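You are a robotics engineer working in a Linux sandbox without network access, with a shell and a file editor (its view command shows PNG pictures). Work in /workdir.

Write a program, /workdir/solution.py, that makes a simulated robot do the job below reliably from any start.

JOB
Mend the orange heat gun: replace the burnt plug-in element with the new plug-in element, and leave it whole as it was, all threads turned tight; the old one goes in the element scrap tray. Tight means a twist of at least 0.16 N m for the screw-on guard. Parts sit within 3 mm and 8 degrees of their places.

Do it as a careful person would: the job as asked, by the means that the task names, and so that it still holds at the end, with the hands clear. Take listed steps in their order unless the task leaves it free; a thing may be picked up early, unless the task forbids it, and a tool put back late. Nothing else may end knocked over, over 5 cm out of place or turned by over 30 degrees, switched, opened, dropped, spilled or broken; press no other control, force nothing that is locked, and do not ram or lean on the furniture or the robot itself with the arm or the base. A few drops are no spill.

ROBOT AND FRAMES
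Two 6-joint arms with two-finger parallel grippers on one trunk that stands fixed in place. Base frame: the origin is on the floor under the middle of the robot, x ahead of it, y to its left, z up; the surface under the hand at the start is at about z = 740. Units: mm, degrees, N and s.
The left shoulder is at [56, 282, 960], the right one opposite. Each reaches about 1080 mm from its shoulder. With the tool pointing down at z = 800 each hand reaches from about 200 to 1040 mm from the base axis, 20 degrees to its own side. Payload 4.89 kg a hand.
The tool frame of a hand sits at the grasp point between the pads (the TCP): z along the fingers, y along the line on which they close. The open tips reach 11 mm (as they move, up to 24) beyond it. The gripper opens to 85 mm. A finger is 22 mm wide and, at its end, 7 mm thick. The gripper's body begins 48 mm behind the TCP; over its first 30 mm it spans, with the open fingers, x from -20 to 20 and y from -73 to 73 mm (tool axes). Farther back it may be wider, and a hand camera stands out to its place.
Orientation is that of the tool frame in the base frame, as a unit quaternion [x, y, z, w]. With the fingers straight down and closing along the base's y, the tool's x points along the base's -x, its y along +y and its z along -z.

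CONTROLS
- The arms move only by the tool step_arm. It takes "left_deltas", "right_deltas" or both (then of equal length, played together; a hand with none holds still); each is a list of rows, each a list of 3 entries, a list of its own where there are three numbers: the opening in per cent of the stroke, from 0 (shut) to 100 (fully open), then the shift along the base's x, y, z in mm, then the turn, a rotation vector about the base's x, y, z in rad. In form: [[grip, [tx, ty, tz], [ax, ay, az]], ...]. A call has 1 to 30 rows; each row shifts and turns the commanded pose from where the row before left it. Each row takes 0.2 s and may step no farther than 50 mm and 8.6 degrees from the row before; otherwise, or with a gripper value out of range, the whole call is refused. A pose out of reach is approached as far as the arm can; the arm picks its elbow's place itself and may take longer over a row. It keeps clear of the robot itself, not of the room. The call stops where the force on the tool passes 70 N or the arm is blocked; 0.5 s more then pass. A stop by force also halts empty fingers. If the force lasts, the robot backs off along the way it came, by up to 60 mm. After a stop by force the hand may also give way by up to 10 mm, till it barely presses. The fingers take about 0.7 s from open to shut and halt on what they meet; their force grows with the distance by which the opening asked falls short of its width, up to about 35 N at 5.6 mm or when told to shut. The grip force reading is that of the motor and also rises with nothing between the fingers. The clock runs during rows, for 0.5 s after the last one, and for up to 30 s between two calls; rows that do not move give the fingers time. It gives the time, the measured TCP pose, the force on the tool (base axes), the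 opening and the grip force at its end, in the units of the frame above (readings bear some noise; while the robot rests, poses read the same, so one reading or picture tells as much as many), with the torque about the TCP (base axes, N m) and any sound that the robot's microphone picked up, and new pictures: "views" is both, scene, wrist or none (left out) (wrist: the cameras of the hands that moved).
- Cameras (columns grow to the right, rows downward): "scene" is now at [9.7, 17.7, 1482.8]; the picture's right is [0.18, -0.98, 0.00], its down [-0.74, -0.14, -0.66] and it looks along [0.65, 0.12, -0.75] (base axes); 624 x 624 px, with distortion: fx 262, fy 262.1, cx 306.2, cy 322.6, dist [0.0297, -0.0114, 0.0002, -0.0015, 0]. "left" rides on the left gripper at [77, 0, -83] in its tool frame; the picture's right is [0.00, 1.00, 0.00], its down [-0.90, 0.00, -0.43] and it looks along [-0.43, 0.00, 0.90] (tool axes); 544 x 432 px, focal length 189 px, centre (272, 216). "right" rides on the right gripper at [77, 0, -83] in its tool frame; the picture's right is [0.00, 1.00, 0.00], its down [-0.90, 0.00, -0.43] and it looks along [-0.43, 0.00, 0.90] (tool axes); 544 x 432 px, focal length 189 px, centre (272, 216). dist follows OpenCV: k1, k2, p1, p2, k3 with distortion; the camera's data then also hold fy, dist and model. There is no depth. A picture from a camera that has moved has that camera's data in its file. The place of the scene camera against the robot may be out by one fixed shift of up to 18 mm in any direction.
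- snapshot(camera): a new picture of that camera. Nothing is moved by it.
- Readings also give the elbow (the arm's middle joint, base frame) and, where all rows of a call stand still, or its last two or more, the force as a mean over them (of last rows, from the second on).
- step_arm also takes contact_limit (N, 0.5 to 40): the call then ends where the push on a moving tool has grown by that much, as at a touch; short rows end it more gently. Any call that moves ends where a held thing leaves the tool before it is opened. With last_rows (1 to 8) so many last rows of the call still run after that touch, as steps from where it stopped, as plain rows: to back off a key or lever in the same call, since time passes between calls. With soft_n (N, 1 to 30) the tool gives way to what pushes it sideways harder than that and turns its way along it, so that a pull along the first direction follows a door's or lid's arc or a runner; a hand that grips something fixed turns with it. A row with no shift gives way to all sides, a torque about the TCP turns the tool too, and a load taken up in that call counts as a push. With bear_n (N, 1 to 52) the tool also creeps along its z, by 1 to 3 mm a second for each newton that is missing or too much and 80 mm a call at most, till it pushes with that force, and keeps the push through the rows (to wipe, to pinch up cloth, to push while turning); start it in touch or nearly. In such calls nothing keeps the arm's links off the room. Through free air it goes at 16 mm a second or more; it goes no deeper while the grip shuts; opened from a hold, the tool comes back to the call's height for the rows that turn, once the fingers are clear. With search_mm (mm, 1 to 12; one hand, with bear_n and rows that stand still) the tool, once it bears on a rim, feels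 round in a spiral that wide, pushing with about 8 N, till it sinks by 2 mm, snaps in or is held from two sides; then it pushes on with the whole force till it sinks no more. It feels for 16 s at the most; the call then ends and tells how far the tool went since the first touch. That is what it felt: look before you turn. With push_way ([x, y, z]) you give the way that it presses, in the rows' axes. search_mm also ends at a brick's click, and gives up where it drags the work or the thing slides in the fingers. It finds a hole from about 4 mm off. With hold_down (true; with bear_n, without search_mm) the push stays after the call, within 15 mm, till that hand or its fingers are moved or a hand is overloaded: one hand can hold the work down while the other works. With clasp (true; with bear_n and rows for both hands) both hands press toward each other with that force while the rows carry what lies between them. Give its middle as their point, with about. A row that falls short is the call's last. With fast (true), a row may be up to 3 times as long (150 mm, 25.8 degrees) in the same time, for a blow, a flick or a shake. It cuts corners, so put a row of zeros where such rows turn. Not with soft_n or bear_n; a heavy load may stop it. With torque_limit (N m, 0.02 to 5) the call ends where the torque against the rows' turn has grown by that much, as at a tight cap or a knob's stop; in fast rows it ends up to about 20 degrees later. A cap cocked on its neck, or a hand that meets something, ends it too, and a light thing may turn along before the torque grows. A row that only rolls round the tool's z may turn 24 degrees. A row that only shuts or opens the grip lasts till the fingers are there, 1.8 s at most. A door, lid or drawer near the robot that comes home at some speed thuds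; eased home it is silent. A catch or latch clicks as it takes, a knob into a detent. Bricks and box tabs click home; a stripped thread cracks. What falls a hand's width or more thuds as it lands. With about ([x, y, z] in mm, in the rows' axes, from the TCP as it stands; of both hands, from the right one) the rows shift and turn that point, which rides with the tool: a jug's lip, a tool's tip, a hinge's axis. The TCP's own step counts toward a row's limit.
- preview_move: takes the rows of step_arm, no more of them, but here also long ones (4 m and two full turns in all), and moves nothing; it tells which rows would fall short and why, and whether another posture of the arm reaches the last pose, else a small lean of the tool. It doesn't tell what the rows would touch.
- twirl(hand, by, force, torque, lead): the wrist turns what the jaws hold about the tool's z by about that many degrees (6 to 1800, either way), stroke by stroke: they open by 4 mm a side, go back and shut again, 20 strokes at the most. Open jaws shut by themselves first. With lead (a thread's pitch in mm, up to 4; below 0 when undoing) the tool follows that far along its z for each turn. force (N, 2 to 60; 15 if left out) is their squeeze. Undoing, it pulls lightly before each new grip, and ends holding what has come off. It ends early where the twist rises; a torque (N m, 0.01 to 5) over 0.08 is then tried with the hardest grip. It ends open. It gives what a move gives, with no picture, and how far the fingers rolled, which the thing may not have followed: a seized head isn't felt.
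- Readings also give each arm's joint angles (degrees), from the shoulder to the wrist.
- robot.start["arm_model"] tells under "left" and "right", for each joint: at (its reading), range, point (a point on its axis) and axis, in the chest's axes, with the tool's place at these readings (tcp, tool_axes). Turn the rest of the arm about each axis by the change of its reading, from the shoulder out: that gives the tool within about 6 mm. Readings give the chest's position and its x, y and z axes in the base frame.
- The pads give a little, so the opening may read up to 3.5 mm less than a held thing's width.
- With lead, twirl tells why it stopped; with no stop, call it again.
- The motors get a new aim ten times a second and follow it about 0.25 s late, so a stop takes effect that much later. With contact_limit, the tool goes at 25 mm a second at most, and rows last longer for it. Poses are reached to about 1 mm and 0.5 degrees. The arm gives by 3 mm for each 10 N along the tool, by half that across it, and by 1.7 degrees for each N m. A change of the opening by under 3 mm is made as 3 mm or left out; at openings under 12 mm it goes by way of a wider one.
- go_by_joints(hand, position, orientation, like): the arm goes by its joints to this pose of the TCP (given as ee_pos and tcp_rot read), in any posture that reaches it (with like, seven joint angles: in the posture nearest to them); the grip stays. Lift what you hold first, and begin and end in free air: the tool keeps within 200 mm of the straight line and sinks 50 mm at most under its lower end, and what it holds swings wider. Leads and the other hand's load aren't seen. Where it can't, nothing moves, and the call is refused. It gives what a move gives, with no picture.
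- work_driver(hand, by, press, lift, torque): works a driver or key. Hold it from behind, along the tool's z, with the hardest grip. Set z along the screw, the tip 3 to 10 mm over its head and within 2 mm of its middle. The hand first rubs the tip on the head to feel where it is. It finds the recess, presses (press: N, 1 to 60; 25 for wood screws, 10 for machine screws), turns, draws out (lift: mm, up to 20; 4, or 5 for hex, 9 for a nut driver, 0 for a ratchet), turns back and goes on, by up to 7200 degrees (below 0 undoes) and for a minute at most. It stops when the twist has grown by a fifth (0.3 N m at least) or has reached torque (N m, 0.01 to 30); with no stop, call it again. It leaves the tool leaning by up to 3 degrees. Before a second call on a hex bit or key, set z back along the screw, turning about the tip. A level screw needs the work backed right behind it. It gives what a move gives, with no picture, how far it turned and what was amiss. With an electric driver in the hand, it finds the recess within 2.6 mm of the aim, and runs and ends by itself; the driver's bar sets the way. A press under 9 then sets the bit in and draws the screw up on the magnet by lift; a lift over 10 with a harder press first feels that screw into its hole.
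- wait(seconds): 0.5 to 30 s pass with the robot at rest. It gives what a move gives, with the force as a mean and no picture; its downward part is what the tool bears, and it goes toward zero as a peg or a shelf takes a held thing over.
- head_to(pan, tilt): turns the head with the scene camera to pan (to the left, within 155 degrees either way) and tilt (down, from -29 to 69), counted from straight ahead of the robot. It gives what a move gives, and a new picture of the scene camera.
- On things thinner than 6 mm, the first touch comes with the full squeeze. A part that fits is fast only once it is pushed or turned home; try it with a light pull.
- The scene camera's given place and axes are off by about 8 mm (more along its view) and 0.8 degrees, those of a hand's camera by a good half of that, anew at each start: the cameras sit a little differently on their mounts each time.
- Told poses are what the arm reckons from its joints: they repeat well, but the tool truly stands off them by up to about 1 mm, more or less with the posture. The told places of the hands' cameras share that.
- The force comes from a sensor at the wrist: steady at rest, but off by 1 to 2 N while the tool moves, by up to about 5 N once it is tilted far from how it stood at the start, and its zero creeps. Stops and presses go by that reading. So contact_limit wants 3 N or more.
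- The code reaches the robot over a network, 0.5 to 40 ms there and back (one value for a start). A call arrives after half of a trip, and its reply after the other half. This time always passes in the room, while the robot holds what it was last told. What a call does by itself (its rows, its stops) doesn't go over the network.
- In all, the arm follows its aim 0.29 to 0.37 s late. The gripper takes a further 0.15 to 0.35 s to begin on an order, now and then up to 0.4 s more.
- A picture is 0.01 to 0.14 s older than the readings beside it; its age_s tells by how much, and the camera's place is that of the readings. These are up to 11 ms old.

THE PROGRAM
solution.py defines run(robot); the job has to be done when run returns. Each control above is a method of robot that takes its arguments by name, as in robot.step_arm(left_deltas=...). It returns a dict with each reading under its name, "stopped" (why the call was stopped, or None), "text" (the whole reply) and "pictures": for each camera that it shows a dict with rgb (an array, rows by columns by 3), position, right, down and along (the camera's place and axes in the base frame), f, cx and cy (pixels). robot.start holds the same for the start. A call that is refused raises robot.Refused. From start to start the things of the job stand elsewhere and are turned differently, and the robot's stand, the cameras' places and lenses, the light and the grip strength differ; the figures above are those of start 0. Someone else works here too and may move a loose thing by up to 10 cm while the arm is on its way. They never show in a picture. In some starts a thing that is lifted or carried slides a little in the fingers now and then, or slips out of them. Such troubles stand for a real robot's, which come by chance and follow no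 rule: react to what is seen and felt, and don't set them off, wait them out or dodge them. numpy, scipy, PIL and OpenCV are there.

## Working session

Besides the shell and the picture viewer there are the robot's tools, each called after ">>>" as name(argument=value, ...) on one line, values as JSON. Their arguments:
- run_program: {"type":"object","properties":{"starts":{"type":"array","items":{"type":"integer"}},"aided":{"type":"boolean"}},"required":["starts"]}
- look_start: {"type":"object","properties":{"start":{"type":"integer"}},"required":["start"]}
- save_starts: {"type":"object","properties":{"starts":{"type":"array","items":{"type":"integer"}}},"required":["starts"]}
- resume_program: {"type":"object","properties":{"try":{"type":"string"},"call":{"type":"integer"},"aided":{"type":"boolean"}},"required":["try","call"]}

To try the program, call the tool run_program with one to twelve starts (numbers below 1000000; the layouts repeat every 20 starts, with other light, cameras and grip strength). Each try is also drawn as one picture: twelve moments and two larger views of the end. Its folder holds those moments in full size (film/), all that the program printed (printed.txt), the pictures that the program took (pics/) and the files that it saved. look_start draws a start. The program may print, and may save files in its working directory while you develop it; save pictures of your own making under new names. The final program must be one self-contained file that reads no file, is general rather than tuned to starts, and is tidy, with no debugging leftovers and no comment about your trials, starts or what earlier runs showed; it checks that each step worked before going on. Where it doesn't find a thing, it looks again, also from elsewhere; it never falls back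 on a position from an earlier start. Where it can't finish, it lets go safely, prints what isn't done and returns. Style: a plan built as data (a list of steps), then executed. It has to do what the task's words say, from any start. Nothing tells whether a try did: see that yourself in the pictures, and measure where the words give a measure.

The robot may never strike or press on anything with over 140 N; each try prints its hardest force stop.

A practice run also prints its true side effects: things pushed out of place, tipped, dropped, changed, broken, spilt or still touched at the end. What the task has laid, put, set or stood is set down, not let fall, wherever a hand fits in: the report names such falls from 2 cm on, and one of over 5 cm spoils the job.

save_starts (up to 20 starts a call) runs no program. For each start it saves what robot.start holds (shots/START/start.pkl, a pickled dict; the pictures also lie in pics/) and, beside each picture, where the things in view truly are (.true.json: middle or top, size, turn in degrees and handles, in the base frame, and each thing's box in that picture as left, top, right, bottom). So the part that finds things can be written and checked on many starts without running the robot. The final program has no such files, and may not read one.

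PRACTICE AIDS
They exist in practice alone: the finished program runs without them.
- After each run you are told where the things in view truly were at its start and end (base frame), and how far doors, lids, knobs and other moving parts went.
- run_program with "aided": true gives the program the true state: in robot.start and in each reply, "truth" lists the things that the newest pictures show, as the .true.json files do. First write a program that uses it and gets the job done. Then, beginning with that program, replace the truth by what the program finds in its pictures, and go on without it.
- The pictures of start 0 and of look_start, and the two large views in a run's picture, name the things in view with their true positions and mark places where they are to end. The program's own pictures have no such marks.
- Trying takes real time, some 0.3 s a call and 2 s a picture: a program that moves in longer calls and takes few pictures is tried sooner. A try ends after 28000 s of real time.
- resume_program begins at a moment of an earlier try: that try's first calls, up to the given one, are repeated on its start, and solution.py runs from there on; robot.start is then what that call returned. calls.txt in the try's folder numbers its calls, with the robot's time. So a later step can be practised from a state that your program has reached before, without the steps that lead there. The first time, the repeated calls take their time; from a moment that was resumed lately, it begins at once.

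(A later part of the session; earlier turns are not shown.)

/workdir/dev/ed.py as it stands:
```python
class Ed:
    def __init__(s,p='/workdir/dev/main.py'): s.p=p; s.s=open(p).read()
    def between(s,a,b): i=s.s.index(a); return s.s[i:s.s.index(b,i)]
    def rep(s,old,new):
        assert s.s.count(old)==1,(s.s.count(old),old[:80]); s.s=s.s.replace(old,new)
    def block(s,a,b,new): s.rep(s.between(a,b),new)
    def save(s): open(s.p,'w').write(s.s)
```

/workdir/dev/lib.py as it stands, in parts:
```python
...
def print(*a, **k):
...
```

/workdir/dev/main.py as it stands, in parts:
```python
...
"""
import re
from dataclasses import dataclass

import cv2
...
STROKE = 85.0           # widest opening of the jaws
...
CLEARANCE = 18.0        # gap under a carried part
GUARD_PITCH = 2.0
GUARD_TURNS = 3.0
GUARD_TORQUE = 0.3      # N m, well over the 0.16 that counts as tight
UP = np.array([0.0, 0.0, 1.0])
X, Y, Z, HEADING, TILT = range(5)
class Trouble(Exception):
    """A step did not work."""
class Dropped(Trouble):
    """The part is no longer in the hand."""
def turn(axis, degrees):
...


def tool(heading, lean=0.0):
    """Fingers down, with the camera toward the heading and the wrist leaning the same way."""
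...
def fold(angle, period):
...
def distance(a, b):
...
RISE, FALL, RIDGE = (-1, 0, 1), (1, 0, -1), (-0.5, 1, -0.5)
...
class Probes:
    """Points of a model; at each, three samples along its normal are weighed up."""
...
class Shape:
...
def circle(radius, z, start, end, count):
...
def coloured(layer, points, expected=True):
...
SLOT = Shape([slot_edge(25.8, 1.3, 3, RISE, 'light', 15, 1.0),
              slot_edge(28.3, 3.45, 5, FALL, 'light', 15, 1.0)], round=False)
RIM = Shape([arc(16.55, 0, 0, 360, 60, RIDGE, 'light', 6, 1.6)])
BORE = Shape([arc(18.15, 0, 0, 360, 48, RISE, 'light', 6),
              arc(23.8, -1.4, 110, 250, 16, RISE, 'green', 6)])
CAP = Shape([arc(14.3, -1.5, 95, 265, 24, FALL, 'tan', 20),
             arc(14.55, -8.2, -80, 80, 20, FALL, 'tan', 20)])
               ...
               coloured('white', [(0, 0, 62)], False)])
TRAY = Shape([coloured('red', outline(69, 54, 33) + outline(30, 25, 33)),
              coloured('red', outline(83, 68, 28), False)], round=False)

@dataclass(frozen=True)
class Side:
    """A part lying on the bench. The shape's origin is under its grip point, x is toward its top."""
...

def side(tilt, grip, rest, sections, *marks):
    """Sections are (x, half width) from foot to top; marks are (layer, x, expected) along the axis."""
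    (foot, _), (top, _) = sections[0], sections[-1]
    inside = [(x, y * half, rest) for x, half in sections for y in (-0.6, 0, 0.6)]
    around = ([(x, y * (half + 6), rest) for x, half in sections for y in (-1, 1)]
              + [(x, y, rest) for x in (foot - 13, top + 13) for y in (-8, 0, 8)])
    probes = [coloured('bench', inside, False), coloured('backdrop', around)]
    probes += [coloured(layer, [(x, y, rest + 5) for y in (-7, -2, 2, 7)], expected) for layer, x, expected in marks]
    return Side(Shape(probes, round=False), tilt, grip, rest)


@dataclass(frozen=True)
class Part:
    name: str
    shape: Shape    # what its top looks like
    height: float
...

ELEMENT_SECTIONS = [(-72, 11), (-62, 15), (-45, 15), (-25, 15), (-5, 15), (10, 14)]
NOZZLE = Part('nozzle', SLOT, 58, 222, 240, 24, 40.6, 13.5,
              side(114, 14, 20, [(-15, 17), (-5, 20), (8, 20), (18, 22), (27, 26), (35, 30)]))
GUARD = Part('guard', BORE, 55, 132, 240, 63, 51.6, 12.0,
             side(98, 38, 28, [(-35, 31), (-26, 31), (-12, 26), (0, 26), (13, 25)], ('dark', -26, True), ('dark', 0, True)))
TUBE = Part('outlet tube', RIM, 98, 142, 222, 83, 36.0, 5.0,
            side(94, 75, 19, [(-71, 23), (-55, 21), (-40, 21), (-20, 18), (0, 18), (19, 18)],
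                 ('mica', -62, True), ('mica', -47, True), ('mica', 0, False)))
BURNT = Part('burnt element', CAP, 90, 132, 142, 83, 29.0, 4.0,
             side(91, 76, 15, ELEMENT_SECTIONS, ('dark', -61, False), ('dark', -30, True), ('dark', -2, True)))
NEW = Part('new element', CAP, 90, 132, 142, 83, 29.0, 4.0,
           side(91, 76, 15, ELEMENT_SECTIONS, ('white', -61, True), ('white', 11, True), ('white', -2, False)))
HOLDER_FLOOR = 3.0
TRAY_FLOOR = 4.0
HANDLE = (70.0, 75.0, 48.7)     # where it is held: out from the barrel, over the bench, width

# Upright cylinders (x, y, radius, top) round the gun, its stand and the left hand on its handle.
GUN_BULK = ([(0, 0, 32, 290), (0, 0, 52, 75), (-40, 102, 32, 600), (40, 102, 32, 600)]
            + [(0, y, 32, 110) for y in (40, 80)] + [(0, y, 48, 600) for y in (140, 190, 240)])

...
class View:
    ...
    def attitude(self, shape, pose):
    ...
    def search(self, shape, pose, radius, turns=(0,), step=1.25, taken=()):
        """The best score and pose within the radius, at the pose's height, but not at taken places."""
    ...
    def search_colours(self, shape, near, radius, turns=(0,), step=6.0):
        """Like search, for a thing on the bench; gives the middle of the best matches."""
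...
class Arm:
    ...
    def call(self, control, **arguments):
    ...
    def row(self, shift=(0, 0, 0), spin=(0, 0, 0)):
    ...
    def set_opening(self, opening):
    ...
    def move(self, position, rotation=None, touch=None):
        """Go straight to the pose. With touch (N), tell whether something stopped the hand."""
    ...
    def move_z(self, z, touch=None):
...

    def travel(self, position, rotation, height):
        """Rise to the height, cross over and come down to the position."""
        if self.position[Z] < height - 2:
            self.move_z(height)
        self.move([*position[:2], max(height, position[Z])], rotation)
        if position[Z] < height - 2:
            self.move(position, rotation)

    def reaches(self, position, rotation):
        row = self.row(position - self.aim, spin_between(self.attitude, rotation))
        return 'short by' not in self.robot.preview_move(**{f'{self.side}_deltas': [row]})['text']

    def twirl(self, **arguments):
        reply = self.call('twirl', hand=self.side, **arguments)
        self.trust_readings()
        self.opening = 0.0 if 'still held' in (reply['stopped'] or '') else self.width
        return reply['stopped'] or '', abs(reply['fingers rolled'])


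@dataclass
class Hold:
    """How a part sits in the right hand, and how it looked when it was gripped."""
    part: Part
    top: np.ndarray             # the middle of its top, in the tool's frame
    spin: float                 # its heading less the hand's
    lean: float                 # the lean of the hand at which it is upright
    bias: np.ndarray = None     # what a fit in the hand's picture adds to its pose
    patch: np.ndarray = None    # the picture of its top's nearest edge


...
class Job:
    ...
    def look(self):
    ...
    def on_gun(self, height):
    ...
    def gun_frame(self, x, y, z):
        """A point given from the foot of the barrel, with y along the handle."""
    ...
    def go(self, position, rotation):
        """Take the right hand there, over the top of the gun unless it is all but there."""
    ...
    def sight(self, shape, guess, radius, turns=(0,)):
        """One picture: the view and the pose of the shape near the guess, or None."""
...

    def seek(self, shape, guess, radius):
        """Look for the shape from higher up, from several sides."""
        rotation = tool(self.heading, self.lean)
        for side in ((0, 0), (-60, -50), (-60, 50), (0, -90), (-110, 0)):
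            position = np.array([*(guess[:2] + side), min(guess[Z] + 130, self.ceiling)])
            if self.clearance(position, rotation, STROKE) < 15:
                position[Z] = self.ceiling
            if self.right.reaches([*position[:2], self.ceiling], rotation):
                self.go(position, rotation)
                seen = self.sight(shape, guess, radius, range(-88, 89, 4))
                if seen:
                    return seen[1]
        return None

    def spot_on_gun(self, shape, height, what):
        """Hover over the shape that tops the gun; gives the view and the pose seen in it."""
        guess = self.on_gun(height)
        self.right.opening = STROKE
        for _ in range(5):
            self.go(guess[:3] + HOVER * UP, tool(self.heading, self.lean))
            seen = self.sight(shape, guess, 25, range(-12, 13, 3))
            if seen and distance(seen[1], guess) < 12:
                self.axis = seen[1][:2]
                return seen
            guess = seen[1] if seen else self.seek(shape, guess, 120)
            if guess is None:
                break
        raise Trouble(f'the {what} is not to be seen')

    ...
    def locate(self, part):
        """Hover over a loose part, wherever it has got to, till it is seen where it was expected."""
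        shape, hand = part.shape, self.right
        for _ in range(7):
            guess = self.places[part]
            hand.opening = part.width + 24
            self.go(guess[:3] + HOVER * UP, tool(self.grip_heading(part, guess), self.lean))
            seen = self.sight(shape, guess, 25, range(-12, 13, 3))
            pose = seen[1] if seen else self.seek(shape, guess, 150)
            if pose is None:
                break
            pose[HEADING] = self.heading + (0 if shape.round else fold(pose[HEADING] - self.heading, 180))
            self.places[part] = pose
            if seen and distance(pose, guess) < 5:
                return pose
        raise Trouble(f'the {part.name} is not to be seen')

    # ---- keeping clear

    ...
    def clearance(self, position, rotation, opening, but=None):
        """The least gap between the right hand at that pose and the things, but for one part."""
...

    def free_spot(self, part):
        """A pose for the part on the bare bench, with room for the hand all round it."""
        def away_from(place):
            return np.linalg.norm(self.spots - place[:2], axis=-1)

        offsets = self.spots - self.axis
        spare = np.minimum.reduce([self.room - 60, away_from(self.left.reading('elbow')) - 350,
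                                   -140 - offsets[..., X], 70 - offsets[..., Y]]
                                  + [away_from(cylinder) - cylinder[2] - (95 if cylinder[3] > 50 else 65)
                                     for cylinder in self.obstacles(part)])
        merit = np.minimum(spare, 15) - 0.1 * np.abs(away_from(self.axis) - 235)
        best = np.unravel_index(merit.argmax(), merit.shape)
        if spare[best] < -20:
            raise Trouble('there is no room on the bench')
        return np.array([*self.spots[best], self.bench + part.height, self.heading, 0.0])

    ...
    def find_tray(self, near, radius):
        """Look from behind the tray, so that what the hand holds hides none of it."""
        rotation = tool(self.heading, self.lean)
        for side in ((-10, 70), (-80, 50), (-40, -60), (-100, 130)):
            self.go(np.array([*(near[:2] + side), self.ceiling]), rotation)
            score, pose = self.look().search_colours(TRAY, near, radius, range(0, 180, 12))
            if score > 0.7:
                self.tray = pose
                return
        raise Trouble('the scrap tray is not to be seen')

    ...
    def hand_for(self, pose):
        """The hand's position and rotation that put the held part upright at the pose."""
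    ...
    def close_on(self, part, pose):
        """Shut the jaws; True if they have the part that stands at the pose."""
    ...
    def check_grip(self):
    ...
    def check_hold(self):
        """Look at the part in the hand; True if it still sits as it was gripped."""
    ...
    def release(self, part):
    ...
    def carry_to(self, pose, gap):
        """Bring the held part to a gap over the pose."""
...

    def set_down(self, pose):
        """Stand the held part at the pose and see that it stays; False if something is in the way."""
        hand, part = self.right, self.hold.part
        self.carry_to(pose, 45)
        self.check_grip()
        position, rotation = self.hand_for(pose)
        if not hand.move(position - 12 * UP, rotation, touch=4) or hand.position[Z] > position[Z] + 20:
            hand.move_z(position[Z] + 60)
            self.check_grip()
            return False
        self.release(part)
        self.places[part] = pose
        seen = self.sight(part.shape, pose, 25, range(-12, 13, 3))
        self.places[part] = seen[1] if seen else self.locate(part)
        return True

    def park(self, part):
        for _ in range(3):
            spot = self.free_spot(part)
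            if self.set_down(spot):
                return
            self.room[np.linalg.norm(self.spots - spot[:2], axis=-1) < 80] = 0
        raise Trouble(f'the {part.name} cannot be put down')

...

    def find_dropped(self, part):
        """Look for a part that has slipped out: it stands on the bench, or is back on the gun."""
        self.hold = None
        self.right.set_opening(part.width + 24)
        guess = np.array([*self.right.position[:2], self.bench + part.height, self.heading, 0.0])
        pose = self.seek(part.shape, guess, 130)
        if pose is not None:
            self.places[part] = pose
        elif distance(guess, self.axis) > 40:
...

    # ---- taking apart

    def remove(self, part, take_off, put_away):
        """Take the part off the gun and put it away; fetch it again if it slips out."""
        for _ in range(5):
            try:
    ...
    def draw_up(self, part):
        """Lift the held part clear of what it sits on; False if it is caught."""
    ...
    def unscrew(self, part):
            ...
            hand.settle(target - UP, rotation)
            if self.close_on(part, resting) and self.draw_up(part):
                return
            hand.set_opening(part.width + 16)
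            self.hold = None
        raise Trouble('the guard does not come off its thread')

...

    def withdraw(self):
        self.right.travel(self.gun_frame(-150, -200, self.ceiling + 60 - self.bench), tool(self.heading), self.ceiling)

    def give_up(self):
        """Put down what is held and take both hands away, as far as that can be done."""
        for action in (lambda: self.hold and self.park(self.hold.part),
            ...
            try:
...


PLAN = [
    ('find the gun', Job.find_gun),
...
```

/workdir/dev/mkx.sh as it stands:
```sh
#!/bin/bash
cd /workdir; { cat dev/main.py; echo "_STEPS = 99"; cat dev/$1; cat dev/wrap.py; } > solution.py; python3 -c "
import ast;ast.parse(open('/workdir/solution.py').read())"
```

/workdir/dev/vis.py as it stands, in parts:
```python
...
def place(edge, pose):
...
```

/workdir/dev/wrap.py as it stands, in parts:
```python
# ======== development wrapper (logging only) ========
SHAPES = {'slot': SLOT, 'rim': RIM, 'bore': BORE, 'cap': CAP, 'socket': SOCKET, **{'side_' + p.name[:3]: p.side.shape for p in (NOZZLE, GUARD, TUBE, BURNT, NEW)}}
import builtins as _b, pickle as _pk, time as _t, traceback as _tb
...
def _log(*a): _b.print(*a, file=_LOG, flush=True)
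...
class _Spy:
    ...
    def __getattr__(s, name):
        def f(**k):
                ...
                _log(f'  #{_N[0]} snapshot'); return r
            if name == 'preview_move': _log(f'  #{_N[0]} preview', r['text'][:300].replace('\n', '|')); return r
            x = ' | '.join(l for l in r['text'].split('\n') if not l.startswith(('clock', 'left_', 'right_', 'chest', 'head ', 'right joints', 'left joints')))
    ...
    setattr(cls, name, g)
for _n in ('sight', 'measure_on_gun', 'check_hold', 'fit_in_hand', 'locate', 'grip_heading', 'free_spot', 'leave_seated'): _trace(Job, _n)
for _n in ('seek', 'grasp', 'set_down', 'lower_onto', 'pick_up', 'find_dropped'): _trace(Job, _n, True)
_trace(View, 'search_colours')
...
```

```bash
cd /workdir/dev && cp main.py main_v5.py && cat > p2.py <<'E'
from ed import Ed
e=Ed()
e.rep('''GUARD_PITCH = 2.0
''','''LOWEST = 27.0           # least height of the TCP over the bench at which the fingers can shut
GUARD_PITCH = 2.0
''')
e.block("def side(tilt, grip, rest, sections, *marks):","@dataclass(frozen=True)\nclass Part:",'''def side(tilt, grip, rest, sections, *marks):
    """Sections are (x, half width) from foot to top; the marks tell the ends apart."""
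    (foot, _), (top, _) = sections[0], sections[-1]
    inside = [(x, y * half, rest) for x, half in sections for y in (-0.5, 0, 0.5)]
    around = ([(x, y * (half + 6), rest) for x, half in sections for y in (-1, 1)]
              + [(x, y, rest) for x in (foot - 13, top + 13) for y in (-8, 0, 8)])
    probes = [coloured('backdrop', inside, False), coloured('backdrop', around), *marks]
    return Side(Shape(probes, round=False), tilt, grip, rest)


def band(layer, x, z, expected=True):
    return coloured(layer, [(x, y, z) for y in (-7, -2, 2, 7)], expected)


''')
e.block("ELEMENT_SECTIONS = ","HOLDER_FLOOR = 3.0",'''ELEMENT_SECTIONS = [(-72, 11), (-62, 15), (-45, 15), (-25, 15), (-5, 15), (10, 14)]
NOZZLE_MOUTH = Probes(circle(20, 0, 120, 240, 10) @ turn('y', 114).T + [-14, 0, 27],
                      np.tile([1.0, 0, 0], (10, 1)), RISE, 'light', 25, 3.0)
NOZZLE = Part('nozzle', SLOT, 58, 222, 240, 24, 40.6, 13.5,
              side(114, 15, 21, [(-16, 14), (-5, 20), (8, 20), (18, 21), (27, 22), (33, 23)],
                   NOZZLE_MOUTH, band('dark', -14, 27)))
GUARD = Part('guard', BORE, 55, 132, 240, 63, 51.6, 12.0,
             side(98, 38, 28, [(-35, 31), (-26, 31), (-12, 26), (0, 26), (13, 25)],
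                  band('dark', -26, 33), band('dark', 0, 33)))
TUBE = Part('outlet tube', RIM, 98, 142, 222, 73, 36.0, 5.0,
            side(94, 75, 19, [(-71, 23), (-55, 21), (-40, 21), (-20, 18), (0, 18), (19, 18)],
                 band('mica', -62, 24), band('mica', -47, 24), band('mica', 0, 24, False)))
BURNT = Part('burnt element', CAP, 90, 132, 142, 83, 29.0, 4.0,
             side(91, 76, 15, ELEMENT_SECTIONS,
                  band('dark', -61, 20, False), band('dark', -30, 20), band('dark', -2, 20)))
NEW = Part('new element', CAP, 90, 132, 142, 83, 29.0, 4.0,
           side(91, 76, 15, ELEMENT_SECTIONS,
                band('white', -61, 20), band('white', 11, 20), band('white', -2, 20, False)))
''')
e.rep('''TRAY = Shape(''','''SLEEVE = Shape([coloured('mica', circle(21, z, -40, 40, 5)) for z in (-6, -12, -18)])
TRAY = Shape(''')
e.rep('''HOLDER_FLOOR = 3.0
''','''SLEEVE_TOP = 180.0
HOLDER_FLOOR = 3.0
''')
e.block("    def travel(self, position, rotation, height):","    def twirl(self, **arguments):",'''    def travel(self, position, rotation, height):
        """Rise to the height, cross over and come down to the position."""
        if self.position[Z] < height - 2:
            self.move(self.drawn_in([*self.aim[:2], height], self.attitude))
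        self.move(self.drawn_in([*position[:2], max(height, position[Z])], rotation), rotation)
        if np.linalg.norm(position - self.aim) > 2:
            self.move(position, rotation)

    def reaches(self, position, rotation):
        """Whether the hand gets there with that lean; its roll makes no difference."""
        lean = Rotation.align_vectors([rotation[:, 2]], [self.attitude[:, 2]])[0].as_rotvec()
        rows = [self.row(position - self.aim, lean)]
        return 'short by' not in self.robot.preview_move(**{f'{self.side}_deltas': rows})['text']

    def drawn_in(self, position, rotation):
        """The position, drawn toward the robot as far as it lies out of reach."""
        trials = (np.multiply(position, (share, share, 1)) for share in np.arange(1, 0.7, -0.04))
        return next((trial for trial in trials if self.reaches(trial, rotation)), np.array(position))

''')
e.block("    def seek(self, shape, guess, radius):","    def spot_on_gun(",'''    def hover(self, place, height):
        """Take the hand over the place, higher if things are in the way; False if it cannot get there."""
        position, rotation = np.array([*place[:2], min(height, self.ceiling)]), tool(self.heading, self.lean)
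        if self.clearance(position, rotation, STROKE) < 15:
            position[Z] = self.ceiling
        if not self.right.reaches(position, rotation):
            return False
        self.go(position, rotation)
        return True

    def seek(self, shape, guess, radius):
        """Look for the shape from higher up, from several sides."""
        for side in ((0, 0), (-60, -50), (-60, 50), (0, -90), (-110, 0)):
            seen = self.hover(guess[:2] + side, guess[Z] + 130) and self.sight(shape, guess, radius, range(-88, 89, 4))
            if seen:
                return seen[1]
        return None

''')
e.rep('''            pose = seen[1] if seen else self.seek(shape, guess, 150)
            if pose is None:
                break
''','''            pose = seen[1] if seen else self.retrieve(part, guess)
''')
e.rep('''        raise Trouble(f'the {part.name} is not to be seen')

    # ---- keeping clear''','''        raise Trouble(f'the views of the {part.name} do not agree')

    # ---- keeping clear''')
e.rep('''    def free_spot(self, part):
        """A pose for the part on the bare bench, with room for the hand all round it."""
        def away_from(place):
            return np.linalg.norm(self.spots - place[:2], axis=-1)
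''','''    def free_spot(self, part, lane=0.0):
        """A pose for the part on the bare bench, with room all round it and a free lane to its right."""
        def away_from(place):
            offsets = self.spots - place[:2]
            return np.linalg.norm(offsets - np.clip(offsets, 0, (0, lane)), axis=-1)
''')
e.rep('''        rotation = tool(self.heading, self.lean)
        for side in ((-10, 70), (-80, 50), (-40, -60), (-100, 130)):
            self.go(np.array([*(near[:2] + side), self.ceiling]), rotation)
            score, pose = self.look().search_colours(TRAY, near, radius, range(0, 180, 12))
            if score > 0.7:
                self.tray = pose
                return
''','''        for side in ((-10, 70), (-80, 50), (-40, -60), (-100, 130)):
            if self.hover(near[:2] + side, self.ceiling):
                score, pose = self.look().search_colours(TRAY, near, radius, range(0, 180, 12))
                if score > 0.7:
                    self.tray = pose
                    return
''')
e.block("    def set_down(self, pose):","    def park(self, part):",'''    def set_down(self, pose):
        """Stand the held part at the pose and see that it stays; False if something is in the way.

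        A part that has slid in the fingers meets the surface early, too.
        """
        hand, part = self.right, self.hold.part
        self.carry_to(pose, 50)
        self.check_grip()
        position, rotation = self.hand_for(pose)
        touched = hand.move(position - 12 * UP, rotation, touch=4)
        if not touched or (hand.position[Z] > position[Z] + 18 and self.check_hold()):
            hand.move_z(position[Z] + 60)
            self.check_grip()
            return False
        self.release(part)
        self.places[part] = pose
        seen = self.sight(part.shape, pose, 25, range(-12, 13, 3))
        self.places[part] = seen[1] if seen else self.locate(part)
        return True

''')
e.rep('''            if self.close_on(part, resting) and self.draw_up(part):
                return
''','''            if self.close_on(part, resting) and self.draw_up(part):
                self.hold.bias, self.hold.patch = np.zeros(5), None
                return
''') if False else None
e.rep('''    bias: np.ndarray = None     # what''','''    bias: np.ndarray = 0.0      # what''')
e.block("    def find_dropped(self, part):","    # ---- taking apart",'''    # ---- fetching what has slipped out

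    def find_dropped(self, part):
        """A part that has slipped out is back on the gun, or somewhere on the bench."""
        near = self.right.position
        self.hold = None
        self.right.set_opening(STROKE)
        if distance(near, self.axis) > 60 or not self.is_on_gun(part):
            self.places[part] = self.retrieve(part, near)

    def is_on_gun(self, part):
        """The guard is known to be there by its hiding the sleeve."""
        self.hover(self.axis, self.ceiling)
        if part is GUARD:
            return self.look().search(SLEEVE, self.on_gun(SLEEVE_TOP), 4)[0] < 0
        guesses = (self.on_gun(part.seat + part.height + raised) for raised in (0, 8, 16))
        return any(self.sight(part.shape, guess, 12, range(-88, 89, 4)) for guess in guesses)

    def retrieve(self, part, near):
        """The pose of a part that has gone astray near a point; if it lies, it is stood up first."""
        self.places.pop(part, None)
        for _ in range(5):
            self.right.opening = STROKE
            pose = self.seek(part.shape, np.array([*near[:2], self.bench + part.height, self.heading, 0.0]), 150)
            if pose is not None:
                return pose
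            with suppress(Dropped):
                self.stand_up(part, self.find_lying(part, near))
            near = self.right.position
        raise Trouble(f'the {part.name} cannot be stood up')

    def find_lying(self, part, near):
        """Search the bench from high up, and check each find from straight above."""
        middle, mistaken = np.array([*near[:2], self.bench, 0, 0]), list(self.places.values())
        for side in ((0, 50), (-70, -120), (-160, 60), (0, -280), (-200, -200), (60, -60)):
            if self.hover(near[:2] + side, self.ceiling):
                view = self.look()
                for _ in range(2):
                    score, pose = view.search(part.side.shape, middle, 480, range(0, 360, 20), 7, mistaken)
                    seen = self.look_down_on(part, pose) if score > 0.65 else None
                    if seen is not None:
                        return seen
                    mistaken.append(pose)
        raise Trouble(f'the {part.name} is not to be seen')

    def look_down_on(self, part, guess):
        """The pose of a part that lies near the guess, or None."""
        under_camera = turn('z', self.heading)[:2, 0] * 77
        for side in ((0, 0), (-70, 0), (-30, -90)):
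            if self.hover(guess[:2] - under_camera + side, self.bench + 190):
                score, pose = self.look().search_colours(part.side.shape, guess, 60, range(0, 360, 8), 2.5)
                return pose if score > 0.8 else None
        return None

    def take_lying(self, part, pose, heading, lean):
        """Grip a lying part across its axis, and lift it."""
        hand, rotation = self.right, tool(heading, lean)
        middle = np.array([*pose[:2], self.bench + part.side.rest]) - self.jaw_offset * rotation[:, 1]
        target = middle + rotation[:, 2] * max(LOWEST - part.side.rest, 0) / rotation[Z, 2]
        hand.opening = part.width + 24
        self.go(target + 70 * UP, rotation)
        if not hand.move(target, touch=5):
            hand.set_opening(0)
        held = abs(hand.width - part.width) < 4
        if not held:
            hand.set_opening(part.width + 24)
        hand.move_z(self.bench + 150)
        if not held or hand.width < part.width - 8:
            raise Dropped(f'the {part.name} is not in the hand')

    def leave_on_bench(self, height):
        """Lower what is held from about 40 over the height till it touches, and let go of it."""
        hand = self.right
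        hand.move_z(self.bench + height - 15, touch=4)
        hand.set_opening(STROKE)
        hand.move_z(hand.position[Z] + 110)

    def stand_up(self, part, pose):
        """Lay the part out with its top to the right, grip it from that side and swing it upright."""
        hand, spot = self.right, self.free_spot(part, lane=200)
        low = np.array([*pose[:2], self.bench + LOWEST])
        heading = max(pose[HEADING], pose[HEADING] + 180,
                      key=lambda heading: min(self.clearance(low, tool(heading), part.width + 24), 20)
                      - abs(fold(heading - self.heading, 360)) / 90)
        self.take_lying(part, pose, heading, 0)
        self.go(np.array([*spot[:2], self.bench + LOWEST + 40]), tool(heading - pose[HEADING] - 90))
        self.leave_on_bench(LOWEST)
        pose = self.look_down_on(part, spot)
        if pose is not None:
            self.take_lying(part, pose, pose[HEADING], 38)
            hand.move([*spot[:2], self.bench + 150], tool(90, -min(part.side.tilt - 38, 60)))
            hand.move_z(self.bench + part.side.grip + 45)
            self.leave_on_bench(part.side.grip + 5)
            hand.move(hand.aim, tool(90))

''')
e.rep('''import re
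''','''import re
from contextlib import suppress
''')
e.block("    def give_up(self):","PLAN = [",'''    def lower_load(self):
        """Put down what the right hand holds: on a free spot, or else where the hand is."""
        hand = self.right
        with suppress(Trouble):
            if self.hold:
                self.park(self.hold.part)
        if hand.opening == 0 and hand.width > 20:
            hand.move_z(self.bench + LOWEST - 10, touch=4)
        hand.set_opening(STROKE)

    def give_up(self):
        """Put down what is held and take both hands away, as far as that can be done."""
        for action in (self.lower_load, self.withdraw, self.let_go_of_gun):
            try:
                action()
            except (Trouble, self.robot.Refused) as trouble:
                print(f'While letting go: {trouble}')


''')
e.rep('''    def withdraw(self):
        self.right.travel(self.gun_frame(-150, -200, self.ceiling + 60 - self.bench), tool(self.heading), self.ceiling)
''','''    def withdraw(self):
        if self.axis is not None:
            aside = self.gun_frame(-150, -200, self.ceiling + 60 - self.bench)
            self.right.travel(aside, tool(self.heading), self.ceiling)
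''')
e.save()
E
python3 p2.py && python3 -c "import main" && cat > x_drop.py <<'E'

# throwaway: let each named part fall once, to practise the recovery
_rng = np.random.default_rng(); _todo = {NOZZLE, GUARD, TUBE, BURNT, NEW}; _set_down = Job.set_down; _lower = Job.lower_onto
def _fall(job, pose):
    hand, part = job.right, job.hold.part
    _todo.remove(part)
    job.go(np.array([pose[0] + 30, pose[1] - 10, job.bench + 120 + part.grip]), tool(job.heading + _rng.uniform(-70, 70), _rng.choice([-48, 48])))
    hand.set_opening(STROKE); hand.call('wait', seconds=2)
    hand.move_z(hand.aim[2] + 60); hand.move(hand.aim, tool(job.heading))
    raise Dropped('test')
def _drop(job, pose):
    part = job.hold.part
    return _fall(job, job.free_spot(part, 100)) if part in _todo else _set_down(job, pose)
def _drop2(job, part, seat):
    return _fall(job, job.free_spot(part, 100)) if part in _todo else _lower(job, part, seat)
Job.set_down = _drop; Job.lower_onto = _drop2
E
python3 - <<'E'
from ed import Ed
e=Ed('/workdir/dev/wrap.py')
e.rep("'free_spot', 'leave_seated'): _trace","'free_spot', 'leave_seated', 'look_down_on', 'is_on_gun'): _trace")
e.rep("'pick_up', 'find_dropped'): _trace","'pick_up', 'find_dropped', 'retrieve', 'find_lying', 'take_lying', 'stand_up'): _trace")
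e.rep("if name == 'preview_move': _log(","if name == 'preview_move' and 'short by' not in r['text']: return r\n            if name == 'preview_move': _log(")
e.rep("'side_' + p.name[:3]","'side_' + p.name[:3]")
e.save()
E
./mkx.sh x_drop.py
```

```text
(no output)
```

>>> run_program(starts=[0,10,4], aided=true)

```text
start 0: the program ran to its end; ended at 138 s after 107 calls; force stops 0; side effects: none; picture: runs/032_start0/film.png
truly, at the start (base frame, mm): flanged outlet tube middle [600.0, 120.0, 931.0], turned -90.0 degrees; new plug-in element middle [680.0, -50.0, 788.0], turned -90.0 degrees; screw-on guard middle [600.0, 120.0, 899.0], turned -90.0 degrees; wide nozzle middle [600.0, 120.0, 991.0], turned -90.0 degrees; element scrap tray top [518.0, -163.0, 744.0], turned -95.0 degrees; element scrap tray middle [518.0, -163.0, 757.0], turned -95.0 degrees
truly, at the end (base frame, mm): flanged outlet tube middle [601.0, 120.0, 931.0], turned -90.0 degrees; new plug-in element middle [680.0, -50.0, 788.0], turned -90.0 degrees; screw-on guard middle [601.0, 120.0, 899.0], turned -90.0 degrees; wide nozzle middle [443.0, 13.0, 754.0], turned 130.0 degrees; element scrap tray top [518.0, -163.0, 744.0], turned -95.0 degrees; stripped gun body middle [601.0, 185.0, 815.0], turned -90.0 degrees; hot end leaflet middle [788.0, 509.0, 873.0], turned -83.0 degrees; element scrap tray middle [518.0, -163.0, 757.0], turned -95.0 degrees; guide pillar middle [605.0, 645.0, 777.0], turned -90.0 degrees
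Could not pull the nozzle off: the right hand cannot reach [ 483.  -92. 1061.].
Not done: pull the nozzle off; unscrew the guard; lift the tube and its sleeve off; pull the burnt element out and scrap it; plug the new element in; put the tube and its sleeve back; screw the guard on tight; push the nozzle on; let go of the gun; check the gun; take the hands away.

start 10: the program ran to its end; ended at 228 s after 181 calls; force stops 0; side effects: none; picture: runs/032_start10/film.png
truly, at the start (base frame, mm): flanged outlet tube middle [650.0, 70.0, 931.0], turned -90.0 degrees; new plug-in element middle [730.0, -100.0, 788.0], turned -90.0 degrees; screw-on guard middle [650.0, 70.0, 899.0], turned -90.0 degrees; wide nozzle middle [650.0, 70.0, 991.0], turned -90.0 degrees; element scrap tray top [635.0, -240.0, 744.0], turned -117.0 degrees
truly, at the end (base frame, mm): flanged outlet tube middle [648.0, 70.0, 931.0], turned -90.0 degrees; new plug-in element middle [730.0, -100.0, 788.0], turned -90.0 degrees; screw-on guard middle [649.0, 70.0, 899.0], turned -90.0 degrees; wide nozzle middle [608.0, 137.0, 762.0], turned 62.0 degrees; element scrap tray top [635.0, -240.0, 744.0], turned -117.0 degrees; stripped gun body middle [649.0, 135.0, 815.0], turned -90.0 degrees; hot end leaflet middle [845.0, 410.0, 873.0], turned -80.0 degrees; element scrap tray middle [635.0, -240.0, 757.0], turned -117.0 degrees; guide pillar middle [655.0, 595.0, 777.0], turned -90.0 degrees
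Could not pull the nozzle off: the nozzle is not to be seen.
Not done: pull the nozzle off; unscrew the guard; lift the tube and its sleeve off; pull the burnt element out and scrap it; plug the new element in; put the tube and its sleeve back; screw the guard on tight; push the nozzle on; let go of the gun; check the gun; take the hands away.

start 4: the program ran to its end; ended at 101 s after 86 calls; force stops 0; side effects: none; picture: runs/032_start4/film.png
truly, at the start (base frame, mm): flanged outlet tube middle [600.0, 70.0, 931.0], turned -90.0 degrees; new plug-in element middle [680.0, -100.0, 788.0], turned -90.0 degrees; screw-on guard middle [600.0, 70.0, 899.0], turned -90.0 degrees; wide nozzle middle [600.0, 70.0, 991.0], turned -90.0 degrees; element scrap tray top [566.0, -277.0, 744.0], turned -120.0 degrees; element scrap tray middle [566.0, -277.0, 757.0], turned -120.0 degrees
truly, at the end (base frame, mm): flanged outlet tube middle [599.0, 70.0, 931.0], turned -90.0 degrees; new plug-in element middle [680.0, -100.0, 788.0], turned -90.0 degrees; screw-on guard middle [599.0, 70.0, 899.0], turned -90.0 degrees; wide nozzle middle [365.0, 49.0, 769.0], turned -91.0 degrees; element scrap tray top [566.0, -277.0, 744.0], turned -120.0 degrees; stripped gun body middle [600.0, 135.0, 815.0], turned -90.0 degrees; hot end leaflet middle [808.0, 470.0, 873.0], turned -108.0 degrees; guide pillar middle [605.0, 595.0, 777.0], turned -90.0 degrees; element scrap tray middle [566.0, -277.0, 757.0], turned -120.0 degrees
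Could not pull the nozzle off: the right hand cannot reach [394.  39. 885.].
Not done: pull the nozzle off; unscrew the guard; lift the tube and its sleeve off; pull the burnt element out and scrap it; plug the new element in; put the tube and its sleeve back; screw the guard on tight; push the nozzle on; let go of the gun; check the gun; take the hands away.
```

```bash
cd /workdir && for s in 0 4; do echo == $s; awk '/> set_down/,0' runs/032_start$s/log.txt | cut -c1-260 | tail -32; done
```

```text
== 0
> seek slot [411.7 28.6 798.42 -82.56 0. ] 150
  #79 [94] r step_ p=[411.7 28.8 928.5] h=-82.5 z=[0.0 -0.2] j7=-59.2 f=[0.1 0.8 -0.1] w=84.7 e=[0.0 0.2 0.1][-0.2 -0.0 0.1] 
  #80 snapshot
< sight slot -> None
  #83 [107] r step_ p=[411.4 28.5 1061.8] h=-82.5 z=[0.0 -0.2] j7=-59.2 f=[-0.3 0.4 -0.3] w=84.7 e=[-0.3 -0.2 0.4][-0.1 -0.0 0.1] 
  #85 [108] r step_ p=[351.2 -21.3 1061.1] h=-82.5 z=[0.1 -0.1] j7=-59.4 f=[0.3 0.5 -0.1] w=84.7 e=[-0.5 0.1 -0.3][-0.1 -0.1 0.1] 
  #86 [110] r step_ p=[351.1 -22.0 928.4] h=-82.9 z=[0.1 -0.1] j7=-59.0 f=[0.0 0.6 0.2] w=84.7 e=[-0.6 -0.6 -0.0][-0.1 -0.1 -0.4] 
  #87 snapshot
< sight slot -> [483.16 -91.57 798.42 2.65 0. ] support 0.64
< seek slot -> [483.16 -91.57 798.42 2.65 0. ]
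< retrieve nozzle -> [483.16 -91.57 798.42 2.65 0. ] T[nozzle [443, 13, 754] top 785 yaw 130 tilt 114]
< find_dropped nozzle -> None T[nozzle [443, 13, 754] top 785 yaw 130 tilt 114]
> pick_up nozzle
< grip_heading nozzle -> 32.65 T[nozzle [443, 13, 754] top 785 yaw 130 tilt 114]
  #89 [124] r step_ p=[351.7 -21.6 1061.8] h=-82.9 z=[0.1 -0.1] j7=-59.0 f=[-0.5 0.4 -0.6] w=64.8 e=[0.2 -0.0 0.4][-0.1 -0.1 -0.3] 
  #91 [127] r step_ p=[351.6 -21.4 1061.7] h=32.9 z=[0.0 0.0] j7=-174.8 f=[0.2 0.4 -0.7] w=64.8 e=[0.0 0.2 0.2][0.0 0.0 0.0] 
  #92 [127] r step_ p=[360.6 -26.0 1061.8] h=32.3 z=[0.1 0.0] j7=-175.4 f=[-0.8 0.5 0.0] w=64.8 e=[-122.6 65.6 0.4][0.0 -0.1 -0.4] ## right hand out of reach, approached as far as the arm can: row 1 (row 1: joint 6 at its end (1 is at the shoulder); short by 2
  #93 [128] r step_ p=[365.0 -27.1 1061.8] h=32.3 z=[0.2 -0.6] j7=-175.5 f=[-0.7 0.3 0.2] w=64.8 e=[-118.2 64.5 0.4][-0.5 -0.2 -0.4] ## right hand out of reach, approached as far as the arm can: row 1 (row 1: joint 6 at its end (1 is at the shoulder); short by
  #94 [130] r step_ p=[365.0 -27.1 1061.9] h=32.0 z=[0.2 -0.6] j7=-175.2 f=[-0.2 0.1 0.5] w=84.7 e=[0.0 -0.0 0.1][0.0 -0.0 -0.2] 
  #95 preview right hand would fall short: row 1 (row 1: joint 6 at its end (1 is at the shoulder); short by 110.0 mm and 1.0 degrees; another posture of the arm reaches the last pose)
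  #96 preview right hand would fall short: row 1 (row 1: joint 6 at its end (1 is at the shoulder); short by 95.0 mm and 1.0 degrees; another posture of the arm reaches the last pose)
  #97 preview right hand would fall short: row 1 (row 1: joint 6 at its end (1 is at the shoulder); short by 82.0 mm and 1.0 degrees; another posture of the arm reaches the last pose)
  #98 preview right hand would fall short: row 1 (row 1: joint 6 at its end (1 is at the shoulder); short by 72.0 mm and 1.0 degrees; another posture of the arm reaches the last pose)
  #99 preview right hand would fall short: row 1 (row 1: joint 6 at its end (1 is at the shoulder); short by 63.0 mm and 1.0 degrees; another posture of the arm reaches the last pose)
  #100 preview right hand would fall short: row 1 (row 1: joint 6 at its end (1 is at the shoulder); short by 48.0 mm and 1.0 degrees; another posture of the arm reaches the last pose)
  #101 preview right hand would fall short: row 1 (row 1: joint 6 at its end (1 is at the shoulder); short by 37.0 mm and 1.0 degrees; another posture of the arm reaches the last pose)
  #103 [132] r step_ p=[364.9 -27.2 1061.9] h=-82.5 z=[0.3 -0.9] j7=-60.6 f=[0.5 0.2 0.2] w=84.7 e=[-0.1 -0.1 0.1][-0.3 -0.1 -0.1] 
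  #104 [133] r step_ p=[325.8 -58.0 1121.5] h=-82.8 z=[0.3 -0.4] j7=-60.6 f=[0.4 0.4 -0.3] w=84.7 e=[0.2 0.4 0.1][-0.4 -0.3 -0.2] 
  #105 [135] r step_ p=[451.9 -81.5 1121.4] h=-82.8 z=[0.0 -0.0] j7=-71.4 f=[0.8 0.4 0.0] w=84.7 e=[-0.3 -0.4 -0.0][-0.0 -0.0 -0.2] 
  #106 [136] l step_ p=[600.8 189.5 815.1] h=90.0 z=[-0.2 -28.6] j7=-93.0 f=[-0.3 0.1 1.0] w=72.1 
  #107 [138] l step_ p=[600.4 264.5 945.2] h=90.0 z=[-0.2 -28.6] j7=-102.2 f=[-0.2 -0.4 0.2] w=72.1 
FINAL T[nozzle [443, 13, 754] top 785 yaw 130 tilt 114] T[guard [601, 120, 899] top 927 yaw -90 tilt 0] T[tube [601, 120, 931] top 980 yaw -90 tilt 0]  T[new p [680, -50, 788] top 833 yaw -90 tilt 0]  T[body [601, 185, 815] top 882 yaw -90 tilt 0] lean 0 jaw [
== 4
> set_down [363.97 49.18 798.77 -82.52 0. ]
< free_spot nozzle -> [363.97 49.18 798.77 -82.52 0. ] T[nozzle [598, 69, 1010] top 1039 yaw -90 tilt 0]
  #66 [75] r step_ p=[598.1 68.9 1061.7] h=-82.6 z=[-0.2 -0.0] j7=-65.8 f=[0.6 -0.4 -0.4] w=40.3 e=[-0.1 -0.1 -0.1][-0.0 0.1 -0.1] 
  #68 [77] r step_ p=[394.1 39.1 1062.2] h=-99.6 z=[-6.8 -42.1] j7=-21.6 f=[1.7 0.5 -0.6] w=40.3 e=[0.1 -0.1 0.4][-0.2 -0.2 0.2] 
  #69 [78] r step_ p=[394.6 38.9 905.2] h=-99.5 z=[-6.8 -42.0] j7=-21.7 f=[1.0 0.1 0.0] w=40.3 e=[0.6 -0.3 20.4][0.0 -0.2 0.2] ## right hand out of reach, approached as far as the arm can: row 6 (row 6: the arm would meet the other arm; short by 21.0 mm and 0.
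  #70 [79] r step_ p=[394.6 38.9 905.5] h=-99.5 z=[-6.8 -42.0] j7=-21.7 f=[1.2 -0.3 -0.1] w=40.3 e=[0.6 -0.3 20.7][0.0 -0.2 0.2] ## right hand out of reach, approached as far as the arm can: row 1 (row 1: the arm would meet the other arm; short by 20.0 mm and 
< free_spot nozzle -> [363.97 49.18 798.77 -82.52 0. ] T[nozzle [395, 42, 907] top 950 yaw -111 tilt 48]
> set_down [363.97 49.18 798.77 -82.52 0. ]
  #72 [81] r step_ p=[393.8 38.9 1062.5] h=-99.5 z=[-6.8 -42.0] j7=-21.7 f=[1.4 0.2 -0.7] w=40.3 e=[-0.8 0.0 0.7][-0.0 -0.0 -0.0] 
  #74 [83] r step_ p=[365.3 49.0 1062.3] h=-82.9 z=[-0.4 -0.3] j7=-54.0 f=[0.5 -0.2 -0.7] w=40.3 e=[-0.7 -0.2 0.5][-0.3 0.4 -0.1] 
  #75 [86] r step_ p=[365.4 49.7 815.7] h=-82.9 z=[0.0 -0.2] j7=-53.9 f=[0.2 -0.4 0.0] w=40.3 e=[-0.6 0.5 0.5][-0.2 -0.0 -0.0] 
  #76 [89] r step_* p=[365.6 49.1 765.6] h=-82.9 z=[-0.1 -0.2] j7=-54.0 f=[0.6 -0.3 1.5] w=40.3 ## stopped in row 2 (right hand): TOUCH
  #77 [90] r step_ p=[365.6 49.1 765.6] h=-82.9 z=[-0.1 -0.2] j7=-54.0 f=[0.2 -0.2 0.8] w=62.3 e=[0.0 0.0 0.0][-0.0 -0.0 0.0] 
  #78 [92] r step_ p=[365.3 49.1 838.1] h=-82.9 z=[0.0 -0.2] j7=-54.0 f=[0.0 0.1 0.0] w=62.3 e=[-0.3 0.0 0.5][0.1 -0.1 0.0] 
  #79 snapshot
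< sight slot -> [364.04 49.22 798.77 -83.36 0. ] support 1.00
< set_down [363.97 49.18 798.77 -82.52 0. ] -> True
  #80 [93] r step_ p=[365.5 49.1 837.3] h=-82.9 z=[0.0 -0.2] j7=-54.0 f=[0.2 0.0 0.1] w=85.3 e=[-0.0 0.0 -0.4][0.1 -0.1 0.0] 
  #82 [95] r step_ p=[365.6 48.5 1061.7] h=-82.9 z=[0.0 -0.2] j7=-54.0 f=[0.3 -0.1 -0.1] w=85.3 e=[0.1 -0.6 -0.1][0.1 -0.1 0.0] 
  #84 [97] r step_ p=[448.4 -130.8 1121.6] h=-82.5 z=[-0.0 0.2] j7=-77.1 f=[0.0 0.5 0.5] w=85.3 e=[0.3 0.0 -0.2][0.2 0.0 0.1] 
  #85 [99] l step_ p=[599.2 140.0 815.9] h=89.9 z=[0.2 -28.7] j7=-87.0 f=[0.8 0.6 0.3] w=71.9 
  #86 [100] l step_ p=[598.6 216.2 946.2] h=90.0 z=[0.3 -28.7] j7=-96.4 f=[1.9 -0.3 0.5] w=71.9 
FINAL T[nozzle [365, 49, 769] top 798 yaw -91 tilt 0] T[guard [599, 70, 899] top 927 yaw -90 tilt 0] T[tube [599, 70, 931] top 980 yaw -90 tilt 0]  T[new p [680, -100, 788] top 833 yaw -90 tilt 0]  T[body [600, 135, 815] top 882 yaw -90 tilt 0] lean 0 jaw [2.]
```

```bash
cd /workdir && awk '/> set_down/,0' runs/032_start10/log.txt | grep -v "step_ " | cut -c1-200 | head -60
```

```text
> set_down [413.74 44.56 798.35 -82.23 0. ]
< free_spot nozzle -> [413.74 44.56 798.35 -82.23 0. ] T[nozzle [648, 70, 1011] top 1040 yaw -90 tilt 0]
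  #80 [95] r wait p=[443.5 34.0 884.3] h=-142.9 z=[-33.7 -26.1] j7=-0.1 f=[-1.3 0.4 0.0] w=85.1 
> find_dropped nozzle
> retrieve nozzle [443. 34.7 944.6]
> seek slot [443. 34.7 798.35 -82.23 0. ] 150
  #87 snapshot
< sight slot -> None
  #94 snapshot
< sight slot -> None
  #101 snapshot
< sight slot -> None
  #108 snapshot
< sight slot -> None
  #115 snapshot
< sight slot -> None
< seek slot -> None
> find_lying nozzle [443. 34.7 944.6]
  #121 snapshot
  #125 snapshot
  #130 snapshot
< search_colours side_noz -> (0.49 [217.02 -95.96 740. 272. 0. ])
< look_down_on nozzle -> None T[nozzle [608, 137, 762] top 793 yaw 62 tilt 114]
  #137 snapshot
< search_colours side_noz -> (0.55 [ 724.3 -106.2 740. 176. 0. ])
< look_down_on nozzle -> None T[nozzle [608, 137, 762] top 793 yaw 62 tilt 114]
  #143 snapshot
  #147 snapshot
  #152 snapshot
< search_colours side_noz -> (0.53 [ 208.54 -181.85 740. 88. 0. ])
< look_down_on nozzle -> None T[nozzle [608, 137, 762] top 793 yaw 62 tilt 114]
  #159 snapshot
< search_colours side_noz -> (0.56 [ 727.8 -107.7 740. 208. 0. ])
< look_down_on nozzle -> None T[nozzle [608, 137, 762] top 793 yaw 62 tilt 114]
  #165 snapshot
  #169 snapshot
  #174 snapshot
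< search_colours side_noz -> (0.62 [720.79 -93.51 740. 288. 0. ])
< look_down_on nozzle -> None T[nozzle [608, 137, 762] top 793 yaw 62 tilt 114]
FINAL T[nozzle [608, 137, 762] top 793 yaw 62 tilt 114] T[guard [649, 70, 899] top 927 yaw -90 tilt 0] T[tube [648, 70, 931] top 980 yaw -90 tilt 0]  T[new p [730, -100, 788] top 833 yaw -90 tilt 0] T
```

```bash
cd /workdir && python3 - <<'E'
import re,glob,collections,numpy as np
S=collections.defaultdict(list)
for r in sorted(glob.glob('runs/0[23]*')):
    try: L=open(r+'/log.txt').read().split('\n')
    except: continue
    for i,l in enumerate(L):
        k=re.match(r'< sight (\w+) -> \[.*support (\S+)',l)
        if k:
            sk=L[i+1].startswith('< seek')
            S[k[1],sk].append(float(k[2]))
            if sk: print(r[5:],l[8:],'|',[x[:70] for x in L[i+2:i+14] if x.startswith('< sight')][:1])
for k,v in sorted(S.items()): print(k,len(v),np.percentile(v,[0,2,10,50]).round(2))
E
```

```text
023_start16 slot -> [611.56 202.85 799.56 -82.92 0. ] support 1.00 | []
024_start1 slot -> [ 599. 119.82 1021.31 -82.81 0. ] support 0.82 | ['< sight slot -> [ 599.12 119.82 1021.31 -82.76 0. ] support 0.86']
026_start13 bore -> [392.98 155.95 795.34 -82.45 0. ] support 1.00 | ['< sight bore -> [392.93 156.59 795.34 -82.45 0. ] support 1.00']
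026_start2 bore -> [370.55 -69.08 795.77 -82.49 0. ] support 0.53 | ['< sight bore -> None']
026_start2 bore -> [375.89 -73.26 795.77 -82.49 0. ] support 0.58 | ['< sight bore -> None']
026_start2 bore -> [374.36 -72.24 795.77 -82.49 0. ] support 0.53 | ['< sight bore -> None']
026_start2 bore -> [374.47 -72.8 795.77 -82.49 0. ] support 0.52 | ['< sight bore -> None']
026_start2 bore -> [374.68 -72.64 795.77 -82.49 0. ] support 0.58 | ['< sight bore -> None']
026_start2 bore -> [374.4 -72.76 795.77 -82.49 0. ] support 0.55 | ['< sight bore -> None']
026_start2 bore -> [375.12 -72.09 795.77 -82.49 0. ] support 0.53 | []
026_start4 bore -> [424.24 84.81 796.36 -82.5 0. ] support 0.61 | ['< sight bore -> None']
026_start4 bore -> [428.91 67.69 796.36 -82.5 0. ] support 0.61 | ['< sight bore -> None']
026_start4 bore -> [420.42 84.73 796.36 -82.5 0. ] support 0.56 | ['< sight bore -> None']
026_start4 bore -> [423.09 80.78 796.36 -82.5 0. ] support 0.59 | ['< sight bore -> None']
026_start4 bore -> [422. 81.7 796.36 -82.5 0. ] support 0.61 | ['< sight bore -> None']
026_start4 bore -> [423.05 81.59 796.36 -82.5 0. ] support 0.58 | ['< sight bore -> None']
026_start4 bore -> [422.85 81.66 796.36 -82.5 0. ] support 0.59 | []
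027_start13 bore -> [491.94 111.06 795.81 -82.33 0. ] support 0.94 | ['< sight bore -> [491.86 111.05 795.81 -82.33 0. ] support 1.00']
027_start15 rim -> [505.79 147.94 839.88 -82.6 0. ] support 0.92 | ['< sight cap -> [651.3 71.08 963.88 -82.6 0. ] support 1.00']
027_start2 slot -> [425.5 -22.29 799.82 -74.36 0. ] support 0.93 | ['< sight rim -> [601.79 121.79 981.82 -82.51 0. ] support 1.00']
029_start21 bore -> [273.2 -5.82 795.94 -82.52 0. ] support 1.00 | ['< sight bore -> [273.94 -5.91 795.94 -82.52 0. ] support 1.00']
029_start35 slot -> [ 649.5 72.69 1021.65 -82.28 0. ] support 0.97 | ['< sight slot -> [ 649.46 72.14 1021.65 -82.41 0. ] support 0.85']
032_start0 slot -> [483.16 -91.57 798.42 2.65 0. ] support 0.64 | []
032_start10 slot -> [ 648.49 69.81 1020.35 -82.29 0. ] support 0.88 | ['< sight slot -> [ 648.75 69.9 1020.35 -82.32 0. ] support 0.89']
('bore', False) 63 [0.81 0.92 0.98 1.  ]
('bore', True) 17 [0.52 0.52 0.53 0.58]
('cap', False) 242 [0.52 0.61 0.84 0.98]
('rim', False) 331 [0.8  0.88 0.97 1.  ]
('rim', True) 1 [0.92 0.92 0.92 0.92]
('slot', False) 326 [0.51 0.81 0.88 1.  ]
('slot', True) 6 [0.64 0.66 0.73 0.9 ]
('socket', False) 48 [0.75 0.78 0.84 0.95]
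```

```bash
cd /workdir && python3 - <<'E'
import re,glob
for r in sorted(glob.glob('runs/02[4-9]*')):
    try: L=open(r+'/log.txt').read().split('\n')
    except: continue
    out=[]
    for i,l in enumerate(L):
        if l.startswith('====='): st=l[6:20]
        k=re.match(r'< sight (\w+) -> (\[.*support (\S+)|None)',l)
        if k and (k[2]=='None' or float(k[3])<0.75) and k[1] in('cap','slot','socket','rim'): out.append(f"{st}:{k[1]}:{L[i-1].split()[0]}:{k[3]}")
    if out: print(r[5:],out[:8])
E
```

```text
024_start1 ['measure the gu:slot:#28:None', 'pull the burnt:cap:#133:0.64']
024_start16 ['pull the burnt:cap:#127:0.70', 'put the burnt :cap:#152:0.59']
024_start2 ['pull the burnt:cap:#131:None', 'pull the burnt:cap:#136:None', 'pull the burnt:cap:#141:None', 'pull the burnt:cap:#146:None', 'pull the burnt:cap:#151:None', 'pull the burnt:cap:#156:None']
027_start15 ['pull the nozzl:slot:#67:None', 'pull the nozzl:slot:#70:None', 'pull the nozzl:slot:#73:None', 'pull the nozzl:slot:#77:None', 'pull the nozzl:slot:#81:None']
027_start18 ['push the nozzl:slot:#280:None', 'push the nozzl:slot:#285:None', 'push the nozzl:slot:#290:None', 'push the nozzl:slot:#295:None', 'push the nozzl:slot:#300:None']
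027_start2 ['pull the burnt:cap:#123:0.57']
028_start10 ['measure the gu:slot:#28:0.51', 'pull the burnt:cap:#125:0.73']
029_start20 ['pull the burnt:cap:#122:0.61']
029_start21 ['pull the burnt:cap:#125:None']
029_start27 ['pull the burnt:cap:#127:0.68']
029_start35 ['measure the gu:slot:#29:None', 'measure the gu:slot:#33:None', 'pull the burnt:cap:#134:0.52']
```

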